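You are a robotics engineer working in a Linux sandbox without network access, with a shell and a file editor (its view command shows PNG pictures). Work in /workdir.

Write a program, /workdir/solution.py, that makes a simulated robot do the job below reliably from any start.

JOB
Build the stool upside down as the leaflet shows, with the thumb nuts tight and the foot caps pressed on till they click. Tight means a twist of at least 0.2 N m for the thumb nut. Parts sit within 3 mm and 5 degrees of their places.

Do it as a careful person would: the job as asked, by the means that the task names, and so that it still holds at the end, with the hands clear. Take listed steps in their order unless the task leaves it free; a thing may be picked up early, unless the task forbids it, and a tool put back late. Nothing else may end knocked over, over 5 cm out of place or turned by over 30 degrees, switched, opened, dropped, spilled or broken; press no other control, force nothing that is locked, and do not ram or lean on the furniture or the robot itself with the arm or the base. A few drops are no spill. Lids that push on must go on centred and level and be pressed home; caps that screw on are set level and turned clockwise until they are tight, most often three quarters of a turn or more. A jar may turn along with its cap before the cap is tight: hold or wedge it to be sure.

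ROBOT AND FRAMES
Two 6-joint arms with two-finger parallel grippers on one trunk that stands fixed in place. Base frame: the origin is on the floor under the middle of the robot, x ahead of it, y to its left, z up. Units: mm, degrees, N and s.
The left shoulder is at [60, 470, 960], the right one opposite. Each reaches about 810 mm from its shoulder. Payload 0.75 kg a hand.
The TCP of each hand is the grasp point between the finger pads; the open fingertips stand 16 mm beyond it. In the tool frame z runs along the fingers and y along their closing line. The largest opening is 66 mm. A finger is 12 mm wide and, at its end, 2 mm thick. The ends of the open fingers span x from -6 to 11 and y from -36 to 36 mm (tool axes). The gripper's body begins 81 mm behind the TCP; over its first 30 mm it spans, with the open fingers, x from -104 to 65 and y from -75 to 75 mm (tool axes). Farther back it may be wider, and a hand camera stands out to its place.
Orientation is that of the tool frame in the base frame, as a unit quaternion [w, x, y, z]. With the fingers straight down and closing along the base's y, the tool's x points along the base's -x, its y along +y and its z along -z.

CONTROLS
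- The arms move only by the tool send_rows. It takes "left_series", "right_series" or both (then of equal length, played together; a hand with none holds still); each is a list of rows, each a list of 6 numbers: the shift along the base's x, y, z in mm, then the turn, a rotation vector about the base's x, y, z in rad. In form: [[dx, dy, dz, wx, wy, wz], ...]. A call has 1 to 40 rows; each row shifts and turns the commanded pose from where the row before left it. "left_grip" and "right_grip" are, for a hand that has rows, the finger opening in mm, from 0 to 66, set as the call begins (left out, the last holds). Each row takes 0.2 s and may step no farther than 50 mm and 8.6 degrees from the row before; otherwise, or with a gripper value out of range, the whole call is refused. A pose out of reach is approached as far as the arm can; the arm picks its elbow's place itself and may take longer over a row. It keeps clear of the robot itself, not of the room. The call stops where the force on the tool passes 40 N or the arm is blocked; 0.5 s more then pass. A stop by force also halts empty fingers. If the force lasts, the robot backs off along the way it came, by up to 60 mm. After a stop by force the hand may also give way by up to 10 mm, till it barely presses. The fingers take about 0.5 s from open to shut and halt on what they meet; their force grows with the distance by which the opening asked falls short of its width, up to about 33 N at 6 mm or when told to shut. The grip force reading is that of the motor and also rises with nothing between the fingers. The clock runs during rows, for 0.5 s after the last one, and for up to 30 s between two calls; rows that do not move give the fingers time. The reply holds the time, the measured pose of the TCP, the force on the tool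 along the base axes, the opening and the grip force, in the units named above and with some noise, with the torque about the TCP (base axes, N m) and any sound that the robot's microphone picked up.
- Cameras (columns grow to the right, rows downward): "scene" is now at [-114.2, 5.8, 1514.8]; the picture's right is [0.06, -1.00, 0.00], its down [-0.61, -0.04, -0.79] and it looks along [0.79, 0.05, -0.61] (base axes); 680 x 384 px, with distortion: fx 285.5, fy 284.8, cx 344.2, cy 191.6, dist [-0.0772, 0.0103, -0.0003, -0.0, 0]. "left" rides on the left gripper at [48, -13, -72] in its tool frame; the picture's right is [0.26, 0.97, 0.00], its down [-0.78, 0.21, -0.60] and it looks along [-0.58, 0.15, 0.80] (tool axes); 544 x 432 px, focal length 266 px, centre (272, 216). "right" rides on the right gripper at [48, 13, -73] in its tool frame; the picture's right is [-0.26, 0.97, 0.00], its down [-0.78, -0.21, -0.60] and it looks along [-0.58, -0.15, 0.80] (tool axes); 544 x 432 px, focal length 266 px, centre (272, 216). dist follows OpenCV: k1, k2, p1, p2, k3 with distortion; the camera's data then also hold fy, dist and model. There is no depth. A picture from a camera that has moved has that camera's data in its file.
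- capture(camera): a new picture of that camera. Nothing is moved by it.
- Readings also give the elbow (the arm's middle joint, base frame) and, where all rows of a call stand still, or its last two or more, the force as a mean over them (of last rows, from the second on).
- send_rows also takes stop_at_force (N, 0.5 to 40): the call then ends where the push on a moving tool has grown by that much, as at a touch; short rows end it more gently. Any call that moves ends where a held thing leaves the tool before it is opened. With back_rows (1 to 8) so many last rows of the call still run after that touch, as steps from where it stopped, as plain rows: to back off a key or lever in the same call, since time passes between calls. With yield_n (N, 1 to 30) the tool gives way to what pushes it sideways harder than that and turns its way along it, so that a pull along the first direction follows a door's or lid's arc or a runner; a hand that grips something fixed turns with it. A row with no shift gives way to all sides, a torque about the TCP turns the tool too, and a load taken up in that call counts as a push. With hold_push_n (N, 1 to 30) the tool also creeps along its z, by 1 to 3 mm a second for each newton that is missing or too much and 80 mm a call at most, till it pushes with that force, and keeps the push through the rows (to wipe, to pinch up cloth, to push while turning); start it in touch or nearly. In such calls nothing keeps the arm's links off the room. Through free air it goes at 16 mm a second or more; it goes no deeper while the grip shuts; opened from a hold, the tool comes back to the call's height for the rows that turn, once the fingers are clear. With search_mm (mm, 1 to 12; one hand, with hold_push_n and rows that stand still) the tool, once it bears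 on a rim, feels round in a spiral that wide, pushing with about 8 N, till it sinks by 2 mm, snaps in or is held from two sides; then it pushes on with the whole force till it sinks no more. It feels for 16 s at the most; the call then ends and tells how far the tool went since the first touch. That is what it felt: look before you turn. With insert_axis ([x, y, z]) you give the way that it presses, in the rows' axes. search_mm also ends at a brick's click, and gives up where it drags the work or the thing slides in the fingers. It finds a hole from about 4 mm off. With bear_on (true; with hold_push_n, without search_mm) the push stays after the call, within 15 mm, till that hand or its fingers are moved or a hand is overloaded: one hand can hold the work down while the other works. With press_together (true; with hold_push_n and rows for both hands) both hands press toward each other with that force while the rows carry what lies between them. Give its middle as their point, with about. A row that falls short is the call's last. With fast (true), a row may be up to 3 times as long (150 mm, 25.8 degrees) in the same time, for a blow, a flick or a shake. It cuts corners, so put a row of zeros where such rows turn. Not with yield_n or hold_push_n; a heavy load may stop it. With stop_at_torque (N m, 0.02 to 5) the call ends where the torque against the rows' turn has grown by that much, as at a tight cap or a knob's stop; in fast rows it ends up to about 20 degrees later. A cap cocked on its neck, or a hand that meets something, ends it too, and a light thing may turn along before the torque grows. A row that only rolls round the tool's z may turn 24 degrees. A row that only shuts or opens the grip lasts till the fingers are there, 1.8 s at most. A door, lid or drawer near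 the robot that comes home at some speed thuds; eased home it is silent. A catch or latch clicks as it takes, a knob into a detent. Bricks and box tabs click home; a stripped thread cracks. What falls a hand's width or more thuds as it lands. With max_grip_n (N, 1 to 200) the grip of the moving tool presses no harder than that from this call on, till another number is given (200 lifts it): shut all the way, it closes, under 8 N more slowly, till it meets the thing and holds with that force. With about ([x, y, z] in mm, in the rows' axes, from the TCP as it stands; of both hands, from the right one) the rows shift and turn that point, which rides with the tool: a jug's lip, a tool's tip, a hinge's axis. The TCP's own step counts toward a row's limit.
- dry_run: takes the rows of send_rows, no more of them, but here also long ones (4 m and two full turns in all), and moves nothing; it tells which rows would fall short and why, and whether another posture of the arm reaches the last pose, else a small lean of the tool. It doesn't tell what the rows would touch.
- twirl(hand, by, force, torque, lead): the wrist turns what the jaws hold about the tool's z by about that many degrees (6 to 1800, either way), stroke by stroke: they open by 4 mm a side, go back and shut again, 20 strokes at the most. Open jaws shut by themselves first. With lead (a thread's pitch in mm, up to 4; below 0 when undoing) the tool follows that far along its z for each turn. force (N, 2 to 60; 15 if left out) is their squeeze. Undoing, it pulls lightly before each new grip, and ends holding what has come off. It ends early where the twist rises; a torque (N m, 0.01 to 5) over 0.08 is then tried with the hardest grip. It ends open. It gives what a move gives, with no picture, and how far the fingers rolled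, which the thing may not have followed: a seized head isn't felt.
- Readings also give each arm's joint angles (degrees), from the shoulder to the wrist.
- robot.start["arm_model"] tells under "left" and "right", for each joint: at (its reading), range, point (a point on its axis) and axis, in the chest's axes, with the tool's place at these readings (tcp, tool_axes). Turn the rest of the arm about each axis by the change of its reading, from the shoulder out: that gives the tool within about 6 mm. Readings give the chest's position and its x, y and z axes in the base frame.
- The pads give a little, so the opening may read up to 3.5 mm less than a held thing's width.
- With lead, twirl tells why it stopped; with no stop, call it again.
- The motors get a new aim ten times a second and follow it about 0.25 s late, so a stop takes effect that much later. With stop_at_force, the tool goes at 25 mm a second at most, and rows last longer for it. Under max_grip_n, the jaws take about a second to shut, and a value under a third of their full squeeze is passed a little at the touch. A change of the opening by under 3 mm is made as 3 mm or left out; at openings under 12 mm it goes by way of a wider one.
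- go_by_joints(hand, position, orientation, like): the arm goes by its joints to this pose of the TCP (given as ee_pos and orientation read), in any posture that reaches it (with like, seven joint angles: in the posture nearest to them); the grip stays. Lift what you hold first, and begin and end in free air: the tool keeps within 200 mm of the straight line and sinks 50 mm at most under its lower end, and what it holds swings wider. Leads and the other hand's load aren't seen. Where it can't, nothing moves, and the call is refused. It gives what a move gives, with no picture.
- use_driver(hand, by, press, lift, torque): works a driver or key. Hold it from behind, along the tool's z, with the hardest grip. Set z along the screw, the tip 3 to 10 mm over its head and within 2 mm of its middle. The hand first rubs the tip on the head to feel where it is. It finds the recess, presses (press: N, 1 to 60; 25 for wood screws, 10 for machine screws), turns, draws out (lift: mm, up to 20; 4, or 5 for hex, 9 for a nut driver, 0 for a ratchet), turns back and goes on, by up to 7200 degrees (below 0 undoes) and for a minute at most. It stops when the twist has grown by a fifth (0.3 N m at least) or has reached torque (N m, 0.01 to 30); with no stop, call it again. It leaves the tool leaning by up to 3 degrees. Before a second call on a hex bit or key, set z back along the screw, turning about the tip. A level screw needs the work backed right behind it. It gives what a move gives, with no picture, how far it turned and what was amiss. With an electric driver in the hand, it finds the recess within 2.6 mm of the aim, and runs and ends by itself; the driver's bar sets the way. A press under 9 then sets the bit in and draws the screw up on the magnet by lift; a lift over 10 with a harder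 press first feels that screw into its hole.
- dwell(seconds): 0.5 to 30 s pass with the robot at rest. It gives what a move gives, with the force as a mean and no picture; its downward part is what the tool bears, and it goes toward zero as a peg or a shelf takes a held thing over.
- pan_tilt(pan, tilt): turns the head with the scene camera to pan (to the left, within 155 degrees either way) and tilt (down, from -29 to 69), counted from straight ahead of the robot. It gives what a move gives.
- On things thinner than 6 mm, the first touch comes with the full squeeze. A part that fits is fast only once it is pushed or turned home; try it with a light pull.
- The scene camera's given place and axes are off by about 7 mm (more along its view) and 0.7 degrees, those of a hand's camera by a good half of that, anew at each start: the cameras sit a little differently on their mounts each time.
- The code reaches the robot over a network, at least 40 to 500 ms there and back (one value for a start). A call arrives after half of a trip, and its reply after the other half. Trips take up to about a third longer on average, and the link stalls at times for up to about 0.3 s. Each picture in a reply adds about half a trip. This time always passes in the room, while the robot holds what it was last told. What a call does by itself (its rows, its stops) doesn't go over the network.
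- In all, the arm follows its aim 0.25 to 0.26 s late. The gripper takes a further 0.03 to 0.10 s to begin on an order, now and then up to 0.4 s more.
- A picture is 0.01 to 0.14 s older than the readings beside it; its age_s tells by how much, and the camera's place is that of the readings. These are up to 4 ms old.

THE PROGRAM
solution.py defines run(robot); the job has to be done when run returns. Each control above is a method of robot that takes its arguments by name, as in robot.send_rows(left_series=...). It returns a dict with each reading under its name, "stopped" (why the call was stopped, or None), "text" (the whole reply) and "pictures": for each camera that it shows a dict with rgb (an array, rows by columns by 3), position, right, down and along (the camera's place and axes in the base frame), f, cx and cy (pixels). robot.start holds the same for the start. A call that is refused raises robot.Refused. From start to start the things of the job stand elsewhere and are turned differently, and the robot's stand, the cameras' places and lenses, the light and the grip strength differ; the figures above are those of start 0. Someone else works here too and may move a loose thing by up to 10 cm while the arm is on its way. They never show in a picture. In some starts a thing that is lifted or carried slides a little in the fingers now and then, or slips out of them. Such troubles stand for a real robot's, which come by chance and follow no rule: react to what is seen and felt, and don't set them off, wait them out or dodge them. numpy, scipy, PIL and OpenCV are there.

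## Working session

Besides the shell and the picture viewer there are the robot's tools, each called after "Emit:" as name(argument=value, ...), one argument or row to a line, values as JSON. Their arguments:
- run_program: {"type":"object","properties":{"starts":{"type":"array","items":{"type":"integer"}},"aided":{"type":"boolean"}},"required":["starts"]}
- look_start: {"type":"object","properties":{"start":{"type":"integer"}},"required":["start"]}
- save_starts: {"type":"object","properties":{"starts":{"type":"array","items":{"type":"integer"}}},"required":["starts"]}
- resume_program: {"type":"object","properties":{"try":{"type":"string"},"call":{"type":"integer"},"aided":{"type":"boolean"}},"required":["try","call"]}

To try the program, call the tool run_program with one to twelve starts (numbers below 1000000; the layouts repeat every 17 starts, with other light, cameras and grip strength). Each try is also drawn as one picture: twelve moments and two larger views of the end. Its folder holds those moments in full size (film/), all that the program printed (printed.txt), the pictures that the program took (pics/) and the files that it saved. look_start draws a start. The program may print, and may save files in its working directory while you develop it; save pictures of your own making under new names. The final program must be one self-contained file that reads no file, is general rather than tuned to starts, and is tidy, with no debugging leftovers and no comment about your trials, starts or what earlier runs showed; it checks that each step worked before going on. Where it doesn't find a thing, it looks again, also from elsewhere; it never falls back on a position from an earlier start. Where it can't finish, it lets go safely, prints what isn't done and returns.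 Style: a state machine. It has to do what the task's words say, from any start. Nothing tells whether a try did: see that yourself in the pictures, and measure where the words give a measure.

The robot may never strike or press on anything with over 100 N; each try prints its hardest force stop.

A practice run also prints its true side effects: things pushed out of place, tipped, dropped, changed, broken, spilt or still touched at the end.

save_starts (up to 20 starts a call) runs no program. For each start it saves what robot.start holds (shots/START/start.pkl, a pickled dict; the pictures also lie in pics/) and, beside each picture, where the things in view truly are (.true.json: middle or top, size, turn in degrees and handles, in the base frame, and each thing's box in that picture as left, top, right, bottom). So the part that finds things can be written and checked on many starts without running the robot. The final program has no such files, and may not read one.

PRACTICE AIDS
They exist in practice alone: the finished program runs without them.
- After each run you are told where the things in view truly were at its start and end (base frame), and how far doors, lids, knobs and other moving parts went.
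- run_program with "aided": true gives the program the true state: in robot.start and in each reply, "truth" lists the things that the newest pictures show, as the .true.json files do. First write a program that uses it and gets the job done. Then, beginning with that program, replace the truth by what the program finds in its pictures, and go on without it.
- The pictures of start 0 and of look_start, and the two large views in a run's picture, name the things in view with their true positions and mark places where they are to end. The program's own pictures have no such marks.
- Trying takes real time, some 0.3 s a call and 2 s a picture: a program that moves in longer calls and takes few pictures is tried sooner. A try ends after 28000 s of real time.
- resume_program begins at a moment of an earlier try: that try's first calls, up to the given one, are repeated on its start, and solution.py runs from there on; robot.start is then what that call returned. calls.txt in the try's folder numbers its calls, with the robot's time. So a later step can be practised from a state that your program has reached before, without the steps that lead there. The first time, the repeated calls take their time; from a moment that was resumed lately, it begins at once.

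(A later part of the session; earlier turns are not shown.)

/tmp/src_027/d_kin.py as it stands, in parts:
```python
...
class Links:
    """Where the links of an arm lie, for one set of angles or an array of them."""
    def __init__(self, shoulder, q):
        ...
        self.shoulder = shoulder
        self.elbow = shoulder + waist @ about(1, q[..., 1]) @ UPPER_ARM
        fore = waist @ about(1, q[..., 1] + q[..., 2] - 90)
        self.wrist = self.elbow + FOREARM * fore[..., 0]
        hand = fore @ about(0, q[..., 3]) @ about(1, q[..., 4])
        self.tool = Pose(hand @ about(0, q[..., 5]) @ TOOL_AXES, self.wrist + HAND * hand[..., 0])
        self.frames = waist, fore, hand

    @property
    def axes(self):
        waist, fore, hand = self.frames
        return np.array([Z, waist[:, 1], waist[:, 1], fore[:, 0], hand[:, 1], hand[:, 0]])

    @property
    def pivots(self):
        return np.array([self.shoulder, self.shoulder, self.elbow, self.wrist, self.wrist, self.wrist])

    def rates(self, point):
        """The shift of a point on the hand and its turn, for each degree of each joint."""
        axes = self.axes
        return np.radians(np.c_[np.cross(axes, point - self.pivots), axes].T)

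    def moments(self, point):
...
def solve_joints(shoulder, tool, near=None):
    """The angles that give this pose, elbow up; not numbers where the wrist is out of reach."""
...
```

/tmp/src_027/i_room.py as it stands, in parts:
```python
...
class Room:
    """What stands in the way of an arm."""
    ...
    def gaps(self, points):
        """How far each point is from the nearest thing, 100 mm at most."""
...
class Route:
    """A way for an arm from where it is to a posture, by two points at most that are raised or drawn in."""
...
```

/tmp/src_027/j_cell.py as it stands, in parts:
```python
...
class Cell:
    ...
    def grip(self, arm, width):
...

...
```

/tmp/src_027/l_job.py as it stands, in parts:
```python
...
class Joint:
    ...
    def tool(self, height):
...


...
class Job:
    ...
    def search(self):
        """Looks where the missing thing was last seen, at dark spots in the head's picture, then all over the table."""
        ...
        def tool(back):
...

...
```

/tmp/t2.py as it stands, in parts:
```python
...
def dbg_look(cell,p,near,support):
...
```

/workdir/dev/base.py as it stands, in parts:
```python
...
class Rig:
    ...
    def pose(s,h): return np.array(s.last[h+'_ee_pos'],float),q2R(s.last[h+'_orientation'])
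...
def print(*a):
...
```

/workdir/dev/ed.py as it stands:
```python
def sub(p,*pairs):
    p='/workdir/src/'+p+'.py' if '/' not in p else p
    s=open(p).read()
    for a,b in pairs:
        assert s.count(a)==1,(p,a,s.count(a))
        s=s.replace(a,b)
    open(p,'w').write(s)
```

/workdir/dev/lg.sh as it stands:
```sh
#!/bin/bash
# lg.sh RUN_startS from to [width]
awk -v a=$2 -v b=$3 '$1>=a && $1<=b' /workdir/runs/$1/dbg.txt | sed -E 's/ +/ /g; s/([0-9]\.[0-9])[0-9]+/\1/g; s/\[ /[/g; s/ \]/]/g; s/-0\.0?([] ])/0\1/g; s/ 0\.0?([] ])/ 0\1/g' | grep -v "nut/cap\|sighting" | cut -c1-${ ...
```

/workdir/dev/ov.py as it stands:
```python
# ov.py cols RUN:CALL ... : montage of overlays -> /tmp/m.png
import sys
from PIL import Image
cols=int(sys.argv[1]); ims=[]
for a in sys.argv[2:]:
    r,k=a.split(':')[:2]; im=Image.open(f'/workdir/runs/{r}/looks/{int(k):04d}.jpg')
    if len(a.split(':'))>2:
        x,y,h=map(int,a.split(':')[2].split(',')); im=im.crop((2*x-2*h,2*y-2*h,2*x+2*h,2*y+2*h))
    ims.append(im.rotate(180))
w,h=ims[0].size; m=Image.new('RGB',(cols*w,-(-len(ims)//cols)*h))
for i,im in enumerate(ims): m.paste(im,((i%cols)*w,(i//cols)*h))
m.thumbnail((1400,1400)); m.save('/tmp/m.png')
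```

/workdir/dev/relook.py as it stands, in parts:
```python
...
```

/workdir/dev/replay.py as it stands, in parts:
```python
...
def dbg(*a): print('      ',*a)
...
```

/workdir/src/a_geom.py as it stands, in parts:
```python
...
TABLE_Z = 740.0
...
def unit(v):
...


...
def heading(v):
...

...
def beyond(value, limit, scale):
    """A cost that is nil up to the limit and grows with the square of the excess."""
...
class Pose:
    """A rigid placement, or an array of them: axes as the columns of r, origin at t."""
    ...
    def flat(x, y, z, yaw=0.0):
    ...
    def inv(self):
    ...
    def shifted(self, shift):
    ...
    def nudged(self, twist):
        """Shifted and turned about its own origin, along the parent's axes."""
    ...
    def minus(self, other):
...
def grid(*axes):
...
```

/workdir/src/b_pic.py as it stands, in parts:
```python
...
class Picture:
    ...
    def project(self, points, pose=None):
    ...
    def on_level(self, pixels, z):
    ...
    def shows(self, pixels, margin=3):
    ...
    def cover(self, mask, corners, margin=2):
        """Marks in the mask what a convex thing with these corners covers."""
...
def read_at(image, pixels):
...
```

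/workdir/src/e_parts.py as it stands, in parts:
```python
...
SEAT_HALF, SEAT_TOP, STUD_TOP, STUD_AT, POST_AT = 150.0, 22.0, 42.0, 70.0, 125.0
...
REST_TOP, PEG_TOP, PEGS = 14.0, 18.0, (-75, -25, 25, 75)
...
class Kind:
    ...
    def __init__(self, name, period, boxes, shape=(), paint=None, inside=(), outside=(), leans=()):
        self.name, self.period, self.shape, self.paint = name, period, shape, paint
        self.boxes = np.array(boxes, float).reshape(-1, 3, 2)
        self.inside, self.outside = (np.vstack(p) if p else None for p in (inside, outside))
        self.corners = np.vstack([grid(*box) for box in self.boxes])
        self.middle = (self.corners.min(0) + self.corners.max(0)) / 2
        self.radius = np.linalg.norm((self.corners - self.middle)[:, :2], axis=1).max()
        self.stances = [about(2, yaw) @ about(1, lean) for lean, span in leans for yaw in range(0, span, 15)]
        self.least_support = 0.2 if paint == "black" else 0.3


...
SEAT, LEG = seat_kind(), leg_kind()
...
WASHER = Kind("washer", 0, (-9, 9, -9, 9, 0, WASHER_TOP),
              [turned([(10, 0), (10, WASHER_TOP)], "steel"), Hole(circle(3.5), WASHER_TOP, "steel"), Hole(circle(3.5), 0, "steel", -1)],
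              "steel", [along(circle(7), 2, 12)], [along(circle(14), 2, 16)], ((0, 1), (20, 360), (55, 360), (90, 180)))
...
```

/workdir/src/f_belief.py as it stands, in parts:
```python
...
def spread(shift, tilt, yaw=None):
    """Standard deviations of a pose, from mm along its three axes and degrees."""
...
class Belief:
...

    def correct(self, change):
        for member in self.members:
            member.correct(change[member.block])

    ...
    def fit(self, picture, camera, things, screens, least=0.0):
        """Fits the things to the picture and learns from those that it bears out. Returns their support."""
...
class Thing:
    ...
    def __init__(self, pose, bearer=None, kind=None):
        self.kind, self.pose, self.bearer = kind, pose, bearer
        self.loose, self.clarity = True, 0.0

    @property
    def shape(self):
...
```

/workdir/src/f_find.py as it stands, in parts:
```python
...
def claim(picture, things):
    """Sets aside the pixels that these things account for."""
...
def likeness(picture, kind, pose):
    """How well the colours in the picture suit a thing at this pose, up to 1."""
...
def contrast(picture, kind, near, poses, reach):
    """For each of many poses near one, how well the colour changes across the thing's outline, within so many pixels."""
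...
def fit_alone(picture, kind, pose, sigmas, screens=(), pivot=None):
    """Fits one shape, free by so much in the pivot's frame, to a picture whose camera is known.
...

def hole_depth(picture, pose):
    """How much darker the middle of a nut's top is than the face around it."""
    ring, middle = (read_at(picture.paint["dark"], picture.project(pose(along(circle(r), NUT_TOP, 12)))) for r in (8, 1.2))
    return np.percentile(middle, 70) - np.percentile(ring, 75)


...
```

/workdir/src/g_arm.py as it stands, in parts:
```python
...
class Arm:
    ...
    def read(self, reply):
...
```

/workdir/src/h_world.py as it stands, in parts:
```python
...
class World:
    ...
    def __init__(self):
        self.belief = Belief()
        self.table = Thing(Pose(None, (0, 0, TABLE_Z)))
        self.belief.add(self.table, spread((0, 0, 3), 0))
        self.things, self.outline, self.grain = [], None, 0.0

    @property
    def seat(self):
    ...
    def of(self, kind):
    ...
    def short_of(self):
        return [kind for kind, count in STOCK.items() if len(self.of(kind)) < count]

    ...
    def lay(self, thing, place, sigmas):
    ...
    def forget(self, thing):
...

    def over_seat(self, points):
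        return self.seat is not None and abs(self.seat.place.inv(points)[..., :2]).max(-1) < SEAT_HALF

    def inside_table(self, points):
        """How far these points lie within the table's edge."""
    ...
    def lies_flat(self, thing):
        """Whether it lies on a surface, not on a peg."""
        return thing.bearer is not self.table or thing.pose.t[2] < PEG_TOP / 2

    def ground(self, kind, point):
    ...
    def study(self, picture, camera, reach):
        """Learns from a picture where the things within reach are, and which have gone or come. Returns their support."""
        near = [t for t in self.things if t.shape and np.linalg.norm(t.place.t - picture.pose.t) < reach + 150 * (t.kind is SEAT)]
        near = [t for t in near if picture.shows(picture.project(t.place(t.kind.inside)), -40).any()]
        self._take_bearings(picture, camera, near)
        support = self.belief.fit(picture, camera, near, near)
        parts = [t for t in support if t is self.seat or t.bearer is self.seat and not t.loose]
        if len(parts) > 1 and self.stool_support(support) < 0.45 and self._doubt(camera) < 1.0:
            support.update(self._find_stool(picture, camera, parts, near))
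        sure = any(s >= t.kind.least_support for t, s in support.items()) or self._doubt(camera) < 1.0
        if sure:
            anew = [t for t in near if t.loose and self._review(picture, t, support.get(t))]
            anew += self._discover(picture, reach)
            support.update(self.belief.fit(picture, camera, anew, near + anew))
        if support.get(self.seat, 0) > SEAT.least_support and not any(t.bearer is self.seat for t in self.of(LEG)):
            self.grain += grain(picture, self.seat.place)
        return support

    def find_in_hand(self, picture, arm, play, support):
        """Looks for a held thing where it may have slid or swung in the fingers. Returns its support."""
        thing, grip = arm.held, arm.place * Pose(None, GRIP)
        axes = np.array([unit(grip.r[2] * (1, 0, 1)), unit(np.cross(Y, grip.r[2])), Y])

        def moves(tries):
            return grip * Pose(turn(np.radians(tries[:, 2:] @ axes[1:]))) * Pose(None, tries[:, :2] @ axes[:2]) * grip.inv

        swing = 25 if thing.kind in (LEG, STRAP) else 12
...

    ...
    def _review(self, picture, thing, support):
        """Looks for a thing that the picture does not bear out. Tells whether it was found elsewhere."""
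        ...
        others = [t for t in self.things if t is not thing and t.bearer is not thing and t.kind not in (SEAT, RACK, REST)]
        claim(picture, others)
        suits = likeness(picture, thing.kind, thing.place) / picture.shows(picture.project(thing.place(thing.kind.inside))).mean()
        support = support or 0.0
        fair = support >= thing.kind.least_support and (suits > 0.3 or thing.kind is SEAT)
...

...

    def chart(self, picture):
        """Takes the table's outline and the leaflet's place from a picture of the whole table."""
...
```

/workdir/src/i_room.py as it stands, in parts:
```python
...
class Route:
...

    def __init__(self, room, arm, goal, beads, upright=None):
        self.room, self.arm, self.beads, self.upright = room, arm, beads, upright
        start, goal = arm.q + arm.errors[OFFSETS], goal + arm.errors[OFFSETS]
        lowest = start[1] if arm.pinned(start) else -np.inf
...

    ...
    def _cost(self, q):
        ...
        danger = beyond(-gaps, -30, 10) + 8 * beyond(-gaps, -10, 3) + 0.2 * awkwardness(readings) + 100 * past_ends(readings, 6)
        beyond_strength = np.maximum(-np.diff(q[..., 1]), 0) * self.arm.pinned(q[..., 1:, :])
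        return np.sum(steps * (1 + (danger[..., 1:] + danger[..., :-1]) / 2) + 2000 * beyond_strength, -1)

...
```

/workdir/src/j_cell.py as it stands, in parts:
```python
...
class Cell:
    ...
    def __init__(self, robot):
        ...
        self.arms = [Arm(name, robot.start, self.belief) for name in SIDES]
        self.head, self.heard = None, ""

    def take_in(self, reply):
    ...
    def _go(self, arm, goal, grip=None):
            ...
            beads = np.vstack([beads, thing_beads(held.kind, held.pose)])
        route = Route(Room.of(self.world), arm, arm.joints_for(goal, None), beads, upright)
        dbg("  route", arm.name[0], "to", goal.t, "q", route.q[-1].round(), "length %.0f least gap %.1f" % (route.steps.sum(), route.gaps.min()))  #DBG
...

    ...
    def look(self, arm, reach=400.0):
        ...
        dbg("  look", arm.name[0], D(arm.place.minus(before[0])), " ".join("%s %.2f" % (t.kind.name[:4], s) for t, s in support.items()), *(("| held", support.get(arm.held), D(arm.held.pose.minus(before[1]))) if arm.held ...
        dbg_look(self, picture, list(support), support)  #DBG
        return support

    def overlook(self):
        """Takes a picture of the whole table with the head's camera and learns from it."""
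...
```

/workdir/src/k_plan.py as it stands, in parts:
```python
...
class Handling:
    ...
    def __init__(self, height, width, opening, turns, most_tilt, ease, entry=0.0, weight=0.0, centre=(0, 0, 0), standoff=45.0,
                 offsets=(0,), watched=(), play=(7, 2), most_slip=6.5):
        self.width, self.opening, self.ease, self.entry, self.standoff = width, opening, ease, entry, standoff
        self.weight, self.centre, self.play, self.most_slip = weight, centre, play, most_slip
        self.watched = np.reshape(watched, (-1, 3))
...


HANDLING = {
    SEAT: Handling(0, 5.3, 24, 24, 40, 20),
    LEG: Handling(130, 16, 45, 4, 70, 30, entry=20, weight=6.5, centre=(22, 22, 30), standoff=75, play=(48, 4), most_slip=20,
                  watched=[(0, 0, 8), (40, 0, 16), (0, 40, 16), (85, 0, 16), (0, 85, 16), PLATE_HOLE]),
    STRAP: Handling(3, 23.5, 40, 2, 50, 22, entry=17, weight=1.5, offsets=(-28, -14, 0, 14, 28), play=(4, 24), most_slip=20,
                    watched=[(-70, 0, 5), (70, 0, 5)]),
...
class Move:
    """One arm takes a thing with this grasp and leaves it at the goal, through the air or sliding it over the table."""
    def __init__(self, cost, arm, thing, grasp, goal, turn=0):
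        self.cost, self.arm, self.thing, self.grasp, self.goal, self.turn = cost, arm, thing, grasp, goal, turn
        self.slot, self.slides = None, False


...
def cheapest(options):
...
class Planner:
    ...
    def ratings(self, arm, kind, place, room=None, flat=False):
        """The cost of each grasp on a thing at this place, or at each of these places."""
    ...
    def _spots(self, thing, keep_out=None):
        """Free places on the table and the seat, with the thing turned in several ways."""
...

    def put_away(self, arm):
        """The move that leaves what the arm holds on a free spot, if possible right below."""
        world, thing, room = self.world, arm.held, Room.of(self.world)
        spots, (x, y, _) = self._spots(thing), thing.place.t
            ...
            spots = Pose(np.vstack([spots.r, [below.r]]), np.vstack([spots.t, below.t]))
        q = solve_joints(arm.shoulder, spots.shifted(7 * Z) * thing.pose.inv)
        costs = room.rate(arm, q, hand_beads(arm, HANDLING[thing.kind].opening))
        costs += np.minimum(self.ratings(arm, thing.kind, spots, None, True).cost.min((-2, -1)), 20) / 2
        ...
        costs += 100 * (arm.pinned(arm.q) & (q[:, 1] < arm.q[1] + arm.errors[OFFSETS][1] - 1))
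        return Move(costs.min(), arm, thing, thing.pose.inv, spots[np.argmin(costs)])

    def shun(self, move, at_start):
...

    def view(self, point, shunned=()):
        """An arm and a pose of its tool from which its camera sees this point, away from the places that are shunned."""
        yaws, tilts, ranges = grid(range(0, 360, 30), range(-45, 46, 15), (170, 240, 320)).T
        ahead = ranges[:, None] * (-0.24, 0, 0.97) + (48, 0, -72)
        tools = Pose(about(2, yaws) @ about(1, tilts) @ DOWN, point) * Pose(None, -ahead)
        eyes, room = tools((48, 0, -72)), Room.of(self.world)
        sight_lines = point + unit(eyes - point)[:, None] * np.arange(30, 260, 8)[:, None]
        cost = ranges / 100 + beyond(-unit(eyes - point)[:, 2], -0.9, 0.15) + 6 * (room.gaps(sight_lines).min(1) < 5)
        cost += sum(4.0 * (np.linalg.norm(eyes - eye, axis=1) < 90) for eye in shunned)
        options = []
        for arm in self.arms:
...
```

```bash
cd /workdir; dev/lg.sh 027_start2 50 60 170 | grep -v "nut/cap"; python3 dev/ov.py 2 027_start2:56 027_start2:270
```

```text
 50 70.6 look r [0.0 0.3 0.1 0 0 0.0] seat 0.6 nut 0.2
 51 71.9 nudge [1.2 0.6 2.4 0.4 -0.3 0] by [4.9 2.3 5.6] exp [1.1 0.6 2.4 -0.3 0.1 0] got [0.4 1.1 2.5 -0.1 0.1 0.1]
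 52 73.3 gripped nut 24.5 24.0 [-0.4 0.5 0.1 -0.5 0.4 0.1]
 53 75.1 follow r 5 miss [0 0 0.0 0 0 -0.3] F [-1.2 -0.2 -2.4]
 54 75.1 in hand 0.3 -> 0.4 [-6.1 -0.8 2.9 3.3 -19.9 -0.2]
 54 75.1 look r [0.0 0 0.1 0 0 0] seat 0.6 leg 0.6 nut 0.3 | held 0.3 [-0.7 0 0.4 -0.3 -1.5 -0.1]
 54 75.1 === SET_DOWN cpu 9 22:27:56
 54 75.1 route r to [402.6 -239.7 795.4] q [35. 27. 106. 0 49. 35.] length 183 least gap 28.3
 55 77.6 follow r 7 miss [0 -0.1 0 0 -0.1 -0.1] F [2.9 2.7 -1.4]
 56 77.6 in hand 0.2 -> 0.5 [-0.6 -1.3 5.8 0 20.9 0.7]
 56 77.6 look r [-0.2 1.1 0 0 0.0 0] wash 0.2 leg 0.7 nut 0.2 wash 0.7 nut 0.6 nut 0.5 | held 0.5 [-0.8 -1.3 6.7 -0.7 20.9 0.8]
 57 82.3 follow r 17 miss [0.0 0 0 0 0.1 0] F [3. 2.1 -2.2]
 57 82.3 lower [0.5 -0.6 6.7 -0.1 -0.1 0] pent [0. 0 0.] F [3. 2.1 -2.2]
 58 83.3 nudge [-0.5 0.6 -7. 0 0. 0] by [-4.2 -3.0 -11.7] exp [-0.7 0.5 -2.1 0.9 -0.9 0] got [0.5 0.7 -1.6 0.8 -1.2 -0.1]
 58 83.3 lower [1.1 0 5.1 0.7 -1.4 0] pent [-0.8 -0.6 -0.6] F [0. 1.1 0.2]
 59 84.3 nudge [-1.1 0 -7. 0 0. 0] by [1.6 3.2 -7.8] exp [-1.0 0 -6.8 -0.1 0.1 0] got [-0.6 -0.1 -6.8 -0.1 0 0.0]
 59 84.3 lower [0.4 0 -1.7 0.5 -1.3 0] pent [0 0 0] F [-1. -1.8 2.1]
 60 85.3 nudge [-0.4 0 -3.2 0 0. 0] by [0.6 1.0 -2.6] exp [-0.4 0 -3.2 0 0.1 0] got [-0.1 0 -2.1 -0.1 0 0]
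 60 85.3 lower [0.3 0 -3.8 0.4 -1.3 0] pent [-0.2 0 -1.0] F [-2.2 -2.8 2.3]
```

View /tmp/m.png

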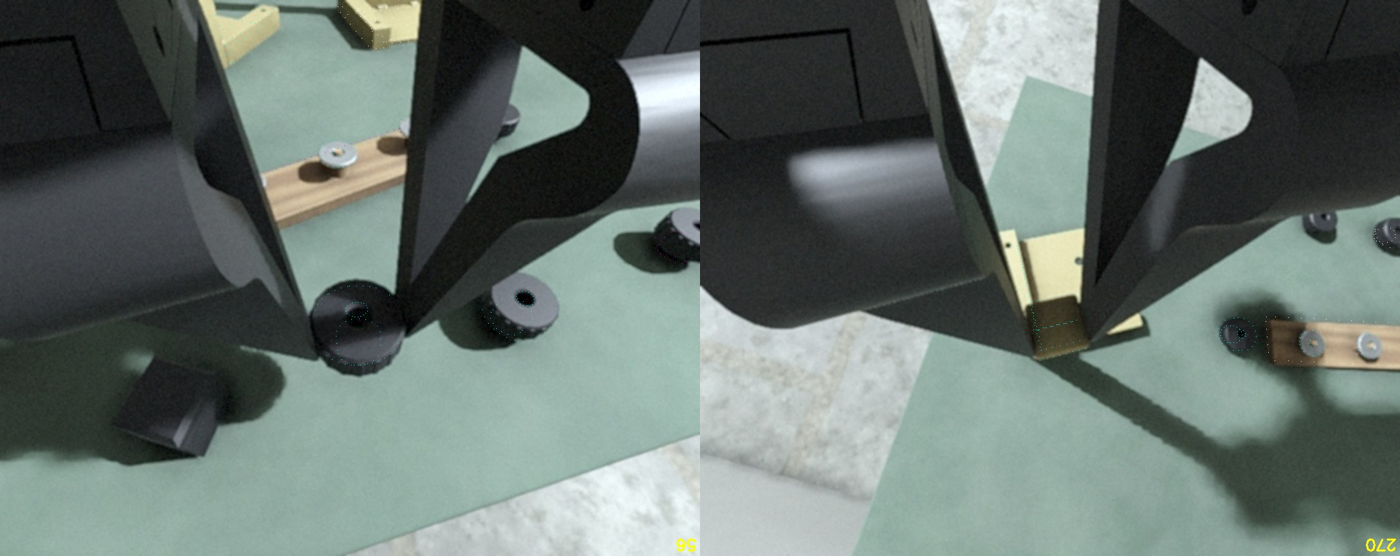

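```bash
cd /workdir; python3 - <<'EOF'
exec(open('/workdir/dev/ed.py').read())
sub('h_world',('''        axes = np.array([unit(grip.r[2] * (1, 0, 1)), unit(np.cross(Y, grip.r[2])), Y])
''','''        up = max([*thing.pose.r.T, *-thing.pose.r.T], key=grip.r[2].dot)
        axes = np.array([up, unit(np.cross(Y, up)), Y])
'''))
sub('k_plan',('play=(48, 4)','play=(54, 6)'))
EOF
(for c in 56 212 270 327; do python3 dev/replay.py 027_start2 $c $c; done; python3 dev/replay.py 027_start1 164 167 ) | grep  "held\|in hand\|^$\|PICK "| sed 's/look.*| held/held/' | cut -c1-200 | head -70
for r in 1 2 4 5 6 7 8 10; do python3 - <<EOF
import re
st=None;out=[]
for l in open('/workdir/runs/027_start$r/dbg.txt'):
    if '===' in l: st=l.split()[3]
    if st in('FIT','TIGHTEN') and ' look ' in l:
        body=l.split(']',1)[1].split('|')[0]
        v=re.findall(r'(\w+) (\d\.\d\d)',body)
        s=[float(b) for a,b in v if a in('seat','leg')]
        held='held' in l and re.search(r'held ([\d.]+)',l)
        if held:
            h=round(float(held.group(1)),2)
            if h in s: s.remove(h)
        out.append((max(s,default=0),int(l.split()[0]),st[0]))
print($r,len(out),sorted(out)[:9])
EOF
done
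```

```text
         in hand 0.31 -> 0.39 [ -5.02  -0.61   5.1    2.8  -11.65  -0.99]
         held 0.3142857142857143 [ 0.58  0.01  0.4  -0.44  0.28  0.11]
         in hand 0.29 -> 0.55 [12.55  0.42 -2.36 -0.1   4.87  0.21]
         held 0.5573122529644269 [12.31  0.19 -3.34 -0.07  5.21  0.07]
         in hand 0.52 -> 0.61 [ 0.55  0.38  1.01 -0.02 -0.63  0.26]
         held 0.5198412698412699 [-0.06  0.22  0.14 -0.13  0.   -0.02]
       PICK leg [ 577.86 -524.1   740.48] right cost 6.7 tilt 25 to [ 580.76 -100.73  762.4 ] slot
         in hand 0.41 -> 0.62 [-23.71   1.75  38.95   0.01  -2.65  -1.88]
         held 0.6265060240963856 [-17.71   0.55  40.89  -0.05   0.39  -0.35]
       UPSET PICK Upset('the leg has slipped in the fingers')
         in hand 0.13 -> 0.56 [42.13 -1.7  43.63  0.26 25.39  0.77]
         held 0.6890459363957597 [41.98 -1.74 43.51  0.24 25.91  0.8 ]
         held 0.6026490066225165 [ 0.54  0.06  0.5   0.06  0.41 -0.11]
         held 0.5933333333333334 [ 0.09  0.09 -0.   -0.03  0.04  0.  ]
         held 0.58 [ 0.03  0.1  -0.06 -0.04  0.01  0.01]
         in hand 0.55 -> 0.57 [-0.41  0.1   0.27 -0.22 -0.12  0.22]
         held 0.5463414634146342 [-4.33 -0.74 -2.18  0.19 -2.12  0.24]
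         in hand 0.15 -> 0.60 [-7.78 -4.38 -4.99  1.75 -4.18  0.85]
         held 0.5822784810126582 [-7.78 -4.47 -4.94  1.81 -4.17  0.82]
         in hand 0.31 -> 0.62 [-0.24  5.8   0.02 -2.25 -0.07 -1.24]
         held 0.6179245283018868 [ 4.27  5.57  3.39 -2.31  2.37 -1.07]
1 100 [(0.41, 676, 'T'), (0.42, 604, 'T'), (0.43, 659, 'T'), (0.45, 629, 'T'), (0.45, 642, 'T'), (0.46, 620, 'T'), (0.52, 460, 'F'), (0.62, 468, 'F'), (0.63, 451, 'F')]
2 65 [(0.49, 666, 'T'), (0.52, 646, 'T'), (0.53, 657, 'T'), (0.54, 622, 'T'), (0.55, 635, 'T'), (0.56, 702, 'T'), (0.58, 216, 'F'), (0.6, 681, 'T'), (0.61, 468, 'F')]
4 90 [(0.28, 875, 'F'), (0.3, 882, 'F'), (0.34, 877, 'F'), (0.34, 878, 'F'), (0.39, 844, 'F'), (0.39, 847, 'F'), (0.42, 852, 'F'), (0.44, 561, 'T'), (0.44, 747, 'T')]
5 42 [(0.72, 36, 'F'), (0.73, 68, 'F'), (0.73, 79, 'F'), (0.74, 67, 'F'), (0.74, 224, 'F'), (0.74, 251, 'F'), (0.76, 329, 'F'), (0.77, 245, 'F'), (0.78, 38, 'F')]
6 123 [(0.56, 1023, 'T'), (0.57, 983, 'T'), (0.57, 1117, 'T'), (0.58, 1049, 'T'), (0.58, 1074, 'T'), (0.59, 994, 'T'), (0.59, 1012, 'T'), (0.59, 1036, 'T'), (0.62, 610, 'T')]
7 95 [(0.5, 117, 'F'), (0.5, 483, 'T'), (0.51, 516, 'T'), (0.53, 499, 'T'), (0.53, 544, 'T'), (0.53, 646, 'T'), (0.53, 665, 'T'), (0.54, 533, 'T'), (0.54, 586, 'T')]
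8 147 [(0.47, 597, 'T'), (0.49, 1139, 'T'), (0.5, 568, 'T'), (0.52, 580, 'T'), (0.55, 521, 'T'), (0.55, 1123, 'T'), (0.56, 38, 'F'), (0.57, 540, 'T'), (0.57, 786, 'T')]
10 166 [(0.45, 429, 'T'), (0.46, 1822, 'T'), (0.47, 451, 'T'), (0.47, 604, 'T'), (0.47, 731, 'T'), (0.47, 1081, 'T'), (0.48, 460, 'T'), (0.48, 488, 'T'), (0.48, 587, 'T')]
```

```bash
cd /workdir; cat dev/strokes.py | head -20; python3 dev/strokes.py 027 2>/dev/null | cut -c1-260 | head -30
```

```text
import sys,glob,re
for f in sorted(glob.glob(f'/workdir/runs/{sys.argv[1]}_start*/dbg.txt')):
    S=[]
    def flush():
        if S: print(f.split('/')[-2][9:],hdr,len(S),'strokes; t %.0f'%(S[-1][0]-S[0][0]),'|',' '.join('%d/%.2f/%.1f'%s[1:] for s in S[:2]),'...',' '.join('%d/%.2f/%.1f'%s[1:] for s in S[-3:]),'maxtw %.2f'%max([s[2] for s in S[:-2]]+[0])); S.clear()
    for l in open(f):
        if '  strokes' in l: flush(); hdr=' '.join(l.split()[:1]+l.split()[3:])
        m=re.search(r'([\d.]+) STROKE \d+ turned (-?\d+) twist (-?[\d.]+) width [\d.]+ height (-?[\d.]+)',l)
        if m: S.append((float(m[1]),int(m[2]),float(m[3]),float(m[4])))
    flush()
1 598 2.2 left tilt 5 120 24 strokes; t 147 | 119/0.03/6.4 119/0.07/6.0 ... 16/0.21/0.9 18/0.15/0.9 17/0.33/0.8 maxtw 0.27
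10 424 2.2 right tilt 5 120 70 strokes; t 414 | 119/0.05/5.3 119/0.05/5.0 ... 14/0.15/1.2 12/0.19/1.1 11/0.24/1.1 maxtw 0.29
10 726 2.3 right tilt 5 120 70 strokes; t 429 | 14/0.20/0.5 12/0.24/0.5 ... 18/0.22/1.5 12/0.26/1.5 18/0.22/1.4 maxtw 0.31
10 1076 2.3 right tilt 5 120 70 strokes; t 438 | 11/0.22/0.8 14/0.22/0.7 ... 13/0.29/1.5 17/0.22/1.7 13/0.22/1.6 maxtw 0.30
10 1439 2.3 right tilt 5 120 70 strokes; t 454 | 14/0.21/0.6 11/0.20/0.6 ... 15/0.21/1.3 14/0.22/1.6 13/0.15/1.5 maxtw 0.33
10 1817 2.3 right tilt 5 120 70 strokes; t 460 | 12/0.22/0.8 12/0.21/0.7 ... 12/0.17/1.6 14/0.14/1.7 13/0.20/1.6 maxtw 0.25
10 2203 2.3 right tilt 5 120 70 strokes; t 458 | 12/0.23/0.8 12/0.18/0.8 ... 12/0.19/1.6 12/0.16/1.8 14/0.15/1.8 maxtw 0.31
2 617 2.2 right tilt 5 120 27 strokes; t 159 | 119/0.04/4.9 119/0.07/4.6 ... 25/0.24/-1.1 25/0.27/-1.1 66/0.32/-1.1 maxtw 0.26
4 556 2.6 right tilt 10 120 20 strokes; t 154 | 119/0.04/6.1 119/0.07/5.8 ... 119/0.05/1.0 119/0.10/0.7 90/0.33/0.4 maxtw 0.11
4 661 2.6 right tilt 5 100 36 strokes; t 301 | 99/0.12/6.4 98/0.08/6.1 ... 20/0.22/0.5 19/0.22/0.4 2/0.49/0.4 maxtw 0.24
6 468 3.3 right tilt 14 120 22 strokes; t 152 | 119/0.07/6.2 118/0.03/5.9 ... 25/0.11/0.4 19/0.29/0.4 18/0.34/0.4 maxtw 0.23
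6 590 2.2 right tilt 5 120 21 strokes; t 137 | 119/0.23/5.7 118/0.31/5.4 ... 73/0.18/0.6 18/0.28/0.4 20/0.30/0.6 maxtw 0.31
6 710 2.6 left tilt 10 120 52 strokes; t 325 | 119/0.06/5.2 119/0.06/4.8 ... 24/0.22/0.2 21/0.18/0.2 36/0.34/0.1 maxtw 0.30
6 978 2.6 left tilt 10 120 36 strokes; t 247 | 119/0.12/5.6 118/0.14/5.2 ... 78/0.29/-0.7 31/0.21/-0.7 97/0.38/-0.7 maxtw 0.29
7 478 2.9 right tilt 10 120 44 strokes; t 320 | 119/0.11/4.6 118/0.13/4.2 ... 10/0.22/-1.2 12/0.26/-1.2 8/0.32/-1.2 maxtw 0.29
7 714 3.1 left tilt 14 120 20 strokes; t 140 | 119/0.03/5.8 120/0.08/5.5 ... 100/0.27/0.0 4/0.29/0.0 4/0.31/0.0 maxtw 0.27
7 825 6.2 right tilt 21 120 3 strokes; t 13 | 119/0.02/5.5 119/0.07/5.1 ... 119/0.02/5.5 119/0.07/5.1 119/0.01/4.8 maxtw 0.02
7 843 6.2 right tilt 21 120 1 strokes; t 0 | 120/-0.01/4.8 ... 120/-0.01/4.8 maxtw 0.00
7 855 6.2 right tilt 21 120 1 strokes; t 0 | 120/-0.04/4.8 ... 120/-0.04/4.8 maxtw 0.00
7 867 6.2 right tilt 21 120 1 strokes; t 0 | 119/0.04/4.8 ... 119/0.04/4.8 maxtw 0.00
7 881 6.2 right tilt 21 120 1 strokes; t 0 | 93/0.00/4.8 ... 93/0.00/4.8 maxtw 0.00
8 516 2.2 right tilt 5 120 24 strokes; t 161 | 119/0.10/5.5 119/0.09/5.1 ... 7/0.28/-0.8 7/0.30/-0.8 7/0.32/-0.8 maxtw 0.28
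8 664 4.0 right tilt 18 120 20 strokes; t 146 | 119/0.09/5.6 119/0.11/5.3 ... 118/0.09/-0.0 40/0.27/-0.0 5/0.36/-0.0 maxtw 0.14
8 780 2.2 left tilt 5 120 70 strokes; t 506 | 119/0.04/5.9 119/0.05/5.6 ... 6/0.28/0.6 9/0.22/0.7 6/0.20/0.7 maxtw 0.30
8 1134 2.2 left tilt 5 120 1 strokes; t 0 | 4/0.37/0.4 ... 4/0.37/0.4 maxtw 0.00
8 1217 4.0 left tilt 18 120 19 strokes; t 151 | 119/0.10/6.0 119/0.12/5.7 ... 119/0.07/0.6 118/0.29/0.3 11/0.35/0.0 maxtw 0.12
```

```bash
cd /workdir; for a in "6 710 980" "6 978 1130" "4 556 660" "4 661 830" "2 617 720"; do set -- $a; awk -v a=$2 -v b=$3 '$1>=a && $1<=b && /STROKE/ {printf "%s/%s ", $6, $8} END {print ""}' runs/027_start$1/dbg.txt; done; dev/lg.sh 027_start6 800 812 200
```

```text
119/0.06 119/0.06 119/0.04 119/0.02 119/0.07 119/0.06 119/0.07 119/0.04 119/0.06 119/0.06 118/0.04 119/0.03 119/0.02 119/0.00 119/0.02 119/0.04 119/0.01 118/0.22 18/0.24 15/0.20 16/0.24 16/0.25 16/0.15 16/0.22 17/0.22 17/0.23 17/0.16 19/0.20 18/0.22 19/0.25 19/0.19 20/0.21 18/0.21 18/0.24 17/0.18 18/0.21 19/0.23 16/0.24 18/0.20 19/0.20 18/0.16 19/0.19 20/0.21 19/0.15 18/0.22 19/0.22 20/0.23 19/0.18 36/0.30 24/0.22 21/0.18 36/0.34 
119/0.12 118/0.14 118/0.09 119/0.13 119/0.10 119/0.10 119/0.08 119/0.13 119/0.13 118/0.08 119/0.12 119/0.08 119/0.11 119/0.10 119/0.12 118/0.11 119/0.09 118/0.14 99/0.28 16/0.09 30/0.26 27/0.21 91/0.28 25/0.26 27/0.04 28/0.28 27/0.23 94/0.28 27/0.07 31/0.06 30/0.25 77/0.23 30/0.03 78/0.29 
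119/0.04 119/0.07 119/0.06 119/0.10 119/0.11 118/0.10 119/0.07 119/0.07 119/0.08 119/0.09 119/0.05 119/0.07 120/0.09 119/0.09 119/0.11 119/0.06 119/0.07 119/0.05 119/0.10 90/0.33 
99/0.12 98/0.08 99/0.05 98/0.07 100/0.07 98/0.08 99/0.09 98/0.11 99/-0.00 99/0.08 98/0.06 99/0.07 99/0.01 99/0.08 99/0.06 98/0.08 99/0.04 99/0.06 99/0.11 98/0.05 99/0.07 98/0.20 19/0.24 19/0.23 19/0.17 19/0.24 18/0.22 18/0.24 19/0.19 18/0.20 18/0.23 20/0.20 18/0.23 20/0.22 19/0.22 2/0.49 
119/0.04 119/0.07 119/0.04 119/0.08 119/0.04 118/0.06 119/0.05 119/0.05 119/0.04 118/0.07 119/0.03 118/0.02 119/0.04 118/0.04 119/-0.00 118/0.05 119/0.02 118/0.12 51/0.21 15/0.23 24/0.23 24/0.26 24/0.24 24/0.23 25/0.24 25/0.27 66/0.32 
 800 1271.3 nudge [0.0 1.8 -0.4 -0.3 -0.2 -0.4] by [-0.8 3.3 3.5] exp [0.1 1.9 -0.4 0.1 0.1 0.1] got [-0.5 2.9 -0.4 0.2 0.1 0]
 802 1274.1 >> send_rows ['stopped in row 6 (left hand): the torque grew by the amount asked; the commanded pose is now the measured one']
 804 1276.3 STROKE 25 turned 17 twist 0.2 width 24.6 height -0.1 miss [3.6 0.5 0.5]
 806 1279.8 >> send_rows ['stopped in row 6 (left hand): the torque grew by the amount asked; the commanded pose is now the measured one']
 808 1282.0 STROKE 26 turned 17 twist 0.1 width 24.6 height -0.1 miss [-0.8 0.2 0.5]
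 810 1285.5 >> send_rows ['stopped in row 6 (left hand): the torque grew by the amount asked; the commanded pose is now the measured one']
 812 1287.8 STROKE 27 turned 19 twist 0.2 width 24.6 height -0.1 miss [0 0.7 0.9]
```

```bash
cd /workdir; cat > /tmp/e2.py <<'EOF'
exec(open('/workdir/dev/ed.py').read())
# ---- parts
sub('e_parts',('''        self.middle = (self.corners.min(0) + self.corners.max(0)) / 2
''','''        self.hull = np.vstack([part.corners for part in shape if isinstance(part, Solid)] or [self.corners])
        self.middle = (self.corners.min(0) + self.corners.max(0)) / 2
'''))
# ---- finding
sub('f_find',('''def hole_depth(''','''def blots(picture, kind, level):
    """The middles, at this height, of the unclaimed patches of a small thing's paint that are not too large or small for it."""
    mask = (picture.paint[kind.paint] > 0.45) & (picture.claimed == 0) & (picture.blocked == 0)
    _, _, stats, pixels = cv2.connectedComponentsWithStats(cv2.morphologyEx(mask.astype(np.uint8), cv2.MORPH_OPEN, np.ones((2, 2))))
    points = picture.on_level(pixels[1:], level)
    scale = picture.pose.inv(points)[:, 2] / picture.f
    areas, spans = stats[1:, cv2.CC_STAT_AREA] * scale ** 2, stats[1:, 2:4].max(1) * scale
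    return points[(areas > (25 if kind is WASHER else 130)) & (spans > 11) & (spans < 75)]


def centre_of_blot(pictures, kind, near):
    """The point near this one at which all the pictures show an unclaimed patch of the thing's paint."""
    points, score = near + grid(range(-24, 25, 2), range(-24, 25, 2), range(-20, 31, 2)), 0
    for picture in pictures:
        size = picture.f * kind.radius / np.linalg.norm(near - picture.pose.t)
        paint = picture.paint[kind.paint] * (picture.claimed == 0) * (picture.blocked == 0)
        inner, outer = (cv2.GaussianBlur(paint.astype(np.float32), (0, 0), share * size) for share in (0.4, 1.1))
        score += read_at(inner - outer, picture.project(points))
    return points[np.argmax(score)]


def size_up(pictures, kind, centre, screens):
    """The ways in which a small thing may lie about this point, each with how well the pictures bear it out, the best first."""
    tries = []
    for stance in kind.stances:
        place = Pose(stance, centre) * Pose(None, -kind.middle)
        moved = place.shifted(grid(*[range(-4, 5, 2)] * 3))
        score = sum(contrast(picture, kind, place, moved, 4) for picture in pictures)
        tries.append((score.max(), Pose(stance, moved.t[np.argmax(score)])))
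    found = []
    for _, place in sorted(tries, key=lambda option: -option[0])[:40]:
        pivot = Pose(None, place(kind.middle))
        fits = [fit_alone(picture, kind, place, spread(1.2, 4), screens, pivot) for picture in pictures]
        place = place.nudged(np.mean([fit[0].minus(place) for fit in fits], 0))
        found.append((np.mean([fit[2] for fit in fits]), np.mean([fit[1] for fit in fits]), place))
    return sorted(found, key=lambda option: -option[0])


def hole_depth('''))
# ---- world
sub('h_world',('''        self.things, self.outline, self.grain = [], None, 0.0
''','''        self.things, self.fallen, self.outline, self.grain = [], [], None, 0.0
'''),
('''if len(self.of(kind)) < count]''','''if sum(t.kind is kind for t in self.things + self.fallen) < count]'''),
('''    def over_seat(''','''    def lose(self, thing):
        """Notes that the thing lies somewhere about its last place, any way up."""
        self.forget(thing)
        thing.bearer, thing.pose = None, thing.place
        if thing.kind.stances:
            self.fallen.append(thing)

    def over_seat('''),
('''        return thing.bearer is not self.table or thing.pose.t[2] < PEG_TOP / 2
''','''        return (thing.bearer is not self.table or thing.pose.t[2] < PEG_TOP / 2) and not thing.tipped
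'''),
('''if t.loose and self._review(''','''if t.loose and not t.tipped and self._review('''),
('''        claim(picture, others)
        suits = likeness(picture, thing.kind, thing.place) / picture.shows(picture.project(thing.place(thing.kind.inside))).mean()
''','''        claim(picture, [t for t in others if t.kind.paint == thing.kind.paint or thing.kind.paint == "wood"])
        suits = likeness(picture, thing.kind, thing.place) / picture.shows(picture.project(thing.place(thing.kind.inside))).mean()
        claim(picture, others)
'''),
('''    def chart(''','''    def traces(self, picture, kind):
        """Where the picture shows something that may be a fallen part of this kind."""
        claim(picture, [t for t in self.things if t.kind.paint == kind.paint])
        if kind is WASHER:
            for box in SEAT.boxes[1:]:
                picture.cover(picture.claimed, self.seat.place(grid(*box)), 1)
        level = self.table.place.t[2] + kind.middle[2]
        low, high = blots(picture, kind, level + 3), blots(picture, kind, level + SEAT_TOP + 5)
        points = np.vstack([low[~self.over_seat(low)], high[self.over_seat(high)]])
        return points[self.inside_table(points) > 5]

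    def find_fallen(self, pictures, thing, near):
        """Works out from several pictures how a fallen part lies near this point. Tells whether it is there."""
        screens = [(t.shape, t.place) for t in self.things if np.linalg.norm(t.place.t - near) < 200]
        options = size_up(pictures, thing.kind, centre_of_blot(pictures, thing.kind, near), screens)
        dbg("  sized up", thing.kind.name, *("| %.2f %.2f lean %.0f %s" % (*o[:2], o[2].lean, o[2](thing.kind.middle)) for o in options[:3]))  #DBG
        _, support, place = options[0]
        if support < 0.35:
            return False
        self.fallen.remove(thing)
        self.things.append(thing)
        thing.loose, thing.clarity, thing.troubles = True, np.inf, 0
        self.lay(thing, place, spread(1.5, 4))
        return True

    def chart('''))
sub('f_belief',('''        self.loose, self.clarity = True, 0.0
''','''        self.loose, self.clarity, self.troubles = True, 0.0, 0
'''),
('''    def correct(self, change):
        self.pose = self.pose.nudged(change)
''','''    @property
    def tipped(self):
        return bool(self.kind.stances) and self.place.lean > 12

    def correct(self, change):
        self.pose = self.pose.nudged(change)
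'''))
# ---- routes
sub('i_room',('''    def __init__(self, room, arm, goal, beads, upright=None):
        self.room, self.arm, self.beads, self.upright = room, arm, beads, upright
''','''    def __init__(self, world, arm, goal, beads, upright=None):
        self.world, self.room, self.arm, self.beads, self.upright = world, Room.of(world), arm, beads, upright
'''),
('''        beyond_strength = np''','''        if self.arm.held:
            load = Links(self.arm.shoulder, q).tool(self.arm.held.pose.t)
            danger += beyond(load[..., 2], TABLE_Z + 90, 70) + np.minimum(beyond(-self.world.inside_table(load), -80, 40), 6)
        beyond_strength = np'''))
sub('j_cell',('Route(Room.of(self.world), arm,','Route(self.world, arm,'),
('''        self.head, self.heard = None, ""
''','''        self.head, self.heard, self.picture, self.support = None, "", None, {}
'''),
('''        dbg_look(self, picture, list(support), support)  #DBG
        return support
''','''        dbg_look(self, picture, list(support), support)  #DBG
        self.picture, self.support = picture, support
        return support
'''))
# ---- planner
sub('k_plan',('''        self.width, self.opening, self.ease, self.entry, self.standoff = width, opening, ease, entry, standoff
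''','''        self.height, self.width, self.opening, self.ease, self.entry, self.standoff = height, width, opening, ease, entry, standoff
'''),
('''        self.slot, self.slides = None, False
''','''        self.slot, self.slides, self.tips = None, False, False
'''),
('''    def put_away(self, arm):
        """The move that leaves what the arm holds on a free spot, if possible right below."""
''','''    def righting(self, thing):
        """The move that stands a tipped part up on a free spot, or lays it on its side if it is upside down."""
        kind, handling, place, room = thing.kind, HANDLING[thing.kind], thing.place, Room.of(self.world, thing)
        axis, height = place.r[:, 2], min(handling.height, 11)
        across = min(place.r.T[:2], key=lambda side: abs(side[2])) if kind.period else np.cross(Z, axis)
        start = Pose.flat(*place((0, 0, height)) - handling.height * Z, heading(across) - 90)
        tools = start * handling.grasps
        held = axis @ tools.r
        leans = np.degrees(np.arccos(np.clip(held @ handling.grasps.r[0, :, 2].T, -1, 1)))
        flips = beyond(abs(leans - 90 * (place.lean > 125)), 5, 25 if kind is WASHER else 7) + (held[..., 1:2] / 0.1) ** 2
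        spots, options = self._spots(thing).shifted((height - handling.height) * Z), []
        detours = np.linalg.norm(spots.t - place.t, axis=1) / 150 + beyond(-self.world.inside_table(spots.t), -120, 50)
        for arm in self.arms:
            takes = self.ratings(arm, kind, start, room).cost[..., None] + flips
            rough = self.ratings(arm, kind, spots).cost
            costs = detours + rough.min((-2, -1))
            for k in np.argsort(costs + (rough + takes.min((0, 1))).min((-2, -1)))[:15]:
                leaves = self.ratings(arm, kind, spots[k], room).cost + takes.min((0, 1))
                leave = np.unravel_index(np.argmin(leaves), leaves.shape)
                grasp = place.inv * tools[np.unravel_index(np.argmin(takes[..., leave[1]]), takes.shape[:2])]
                options.append(Move(min(costs[k] + leaves.min(), 1e3), arm, thing, grasp, spots[k] * handling.grasps[leave] * grasp.inv))
        move = cheapest(options)
        move.tips = True
        return move

    def put_away(self, arm):
        """The move that leaves what the arm holds on a free spot, if possible right below, and upright if it nearly is."""
'''),
('''        q = solve_joints(arm.shoulder, spots.shifted(7 * Z) * thing.pose.inv)
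''','''        tips = bool(thing.kind.stances) and thing.place.lean > 30
        stance = Pose(below.r.T @ thing.place.r) if tips else Pose()
        goals = spots * stance.shifted(-stance(thing.kind.hull)[:, 2].min() * Z)
        q = solve_joints(arm.shoulder, goals.shifted(7 * Z) * thing.pose.inv)
'''),
('''        return Move(costs.min(), arm, thing, thing.pose.inv, spots[np.argmin(costs)])
''','''        move = Move(costs.min(), arm, thing, thing.pose.inv, goals[np.argmin(costs)])
        move.tips = tips
        return move
'''),
('''    def view(self, point, shunned=()):
        """An arm and a pose of its tool from which its camera sees this point, away from the places that are shunned."""
        yaws, tilts, ranges = grid(range(0, 360, 30), range(-45, 46, 15), (170, 240, 320)).T
        ahead = ranges[:, None] * (-0.24, 0, 0.97) + (48, 0, -72)
''','''    def view(self, point, shunned=(), distance=170, aslant=False):
        """An arm and a pose of its tool from which its camera sees this point, away from the places that are shunned."""
        yaws, tilts, ranges = grid(range(0, 360, 30), range(-45, 46, 15), (170, 200, 240, 320)).T
        ahead = ranges[:, None] * np.array((-0.42, 0, 0.91) if aslant else (-0.24, 0, 0.97)) + (48, 0, -72)
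'''),
('''        cost = ranges / 100 + beyond(-unit(eyes - point)[:, 2], -0.9, 0.15) + 6 * (room.gaps(sight_lines).min(1) < 5)
        cost += sum(4.0 * (np.linalg.norm(eyes - eye, axis=1) < 90) for eye in shunned)
''','''        steepness = unit(eyes - point)[:, 2]
        cost = abs(ranges - distance) / (35 if aslant else 100) + 6 * (room.gaps(sight_lines).min(1) < 5)
        cost += ((steepness - 0.72) / 0.12) ** 2 if aslant else beyond(-steepness, -0.9, 0.15)
        cost += sum(np.minimum(beyond(-np.linalg.norm(eyes - eye, axis=1), -200 if aslant else -130, 60 if aslant else 20), 6) for eye in shunned)
'''))
EOF
python3 /tmp/e2.py; grep -n "class Links" -A28 src/d_kin.py
```

```text
14:class Links:
15-    """Where the links of an arm lie, for one set of angles or an array of them."""
16-
17-    def __init__(self, shoulder, q):
18-        waist = about(2, q[..., 0])
19-        self.shoulder = shoulder
20-        self.elbow = shoulder + waist @ about(1, q[..., 1]) @ UPPER_ARM
21-        fore = waist @ about(1, q[..., 1] + q[..., 2] - 90)
22-        self.wrist = self.elbow + FOREARM * fore[..., 0]
23-        hand = fore @ about(0, q[..., 3]) @ about(1, q[..., 4])
24-        self.tool = Pose(hand @ about(0, q[..., 5]) @ TOOL_AXES, self.wrist + HAND * hand[..., 0])
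25-        self.frames = waist, fore, hand
26-
27-    @property
28-    def axes(self):
29-        waist, fore, hand = self.frames
30-        return np.array([Z, waist[:, 1], waist[:, 1], fore[:, 0], hand[:, 1], hand[:, 0]])
31-
32-    @property
33-    def pivots(self):
34-        return np.array([self.shoulder, self.shoulder, self.elbow, self.wrist, self.wrist, self.wrist])
35-
36-    def rates(self, point):
37-        """The shift of a point on the hand and its turn, for each degree of each joint."""
38-        axes = self.axes
39-        return np.radians(np.c_[np.cross(axes, point - self.pivots), axes].T)
40-
41-    def moments(self, point):
42-        """The torque on each joint, in N m, of one newton hung from this point."""
```

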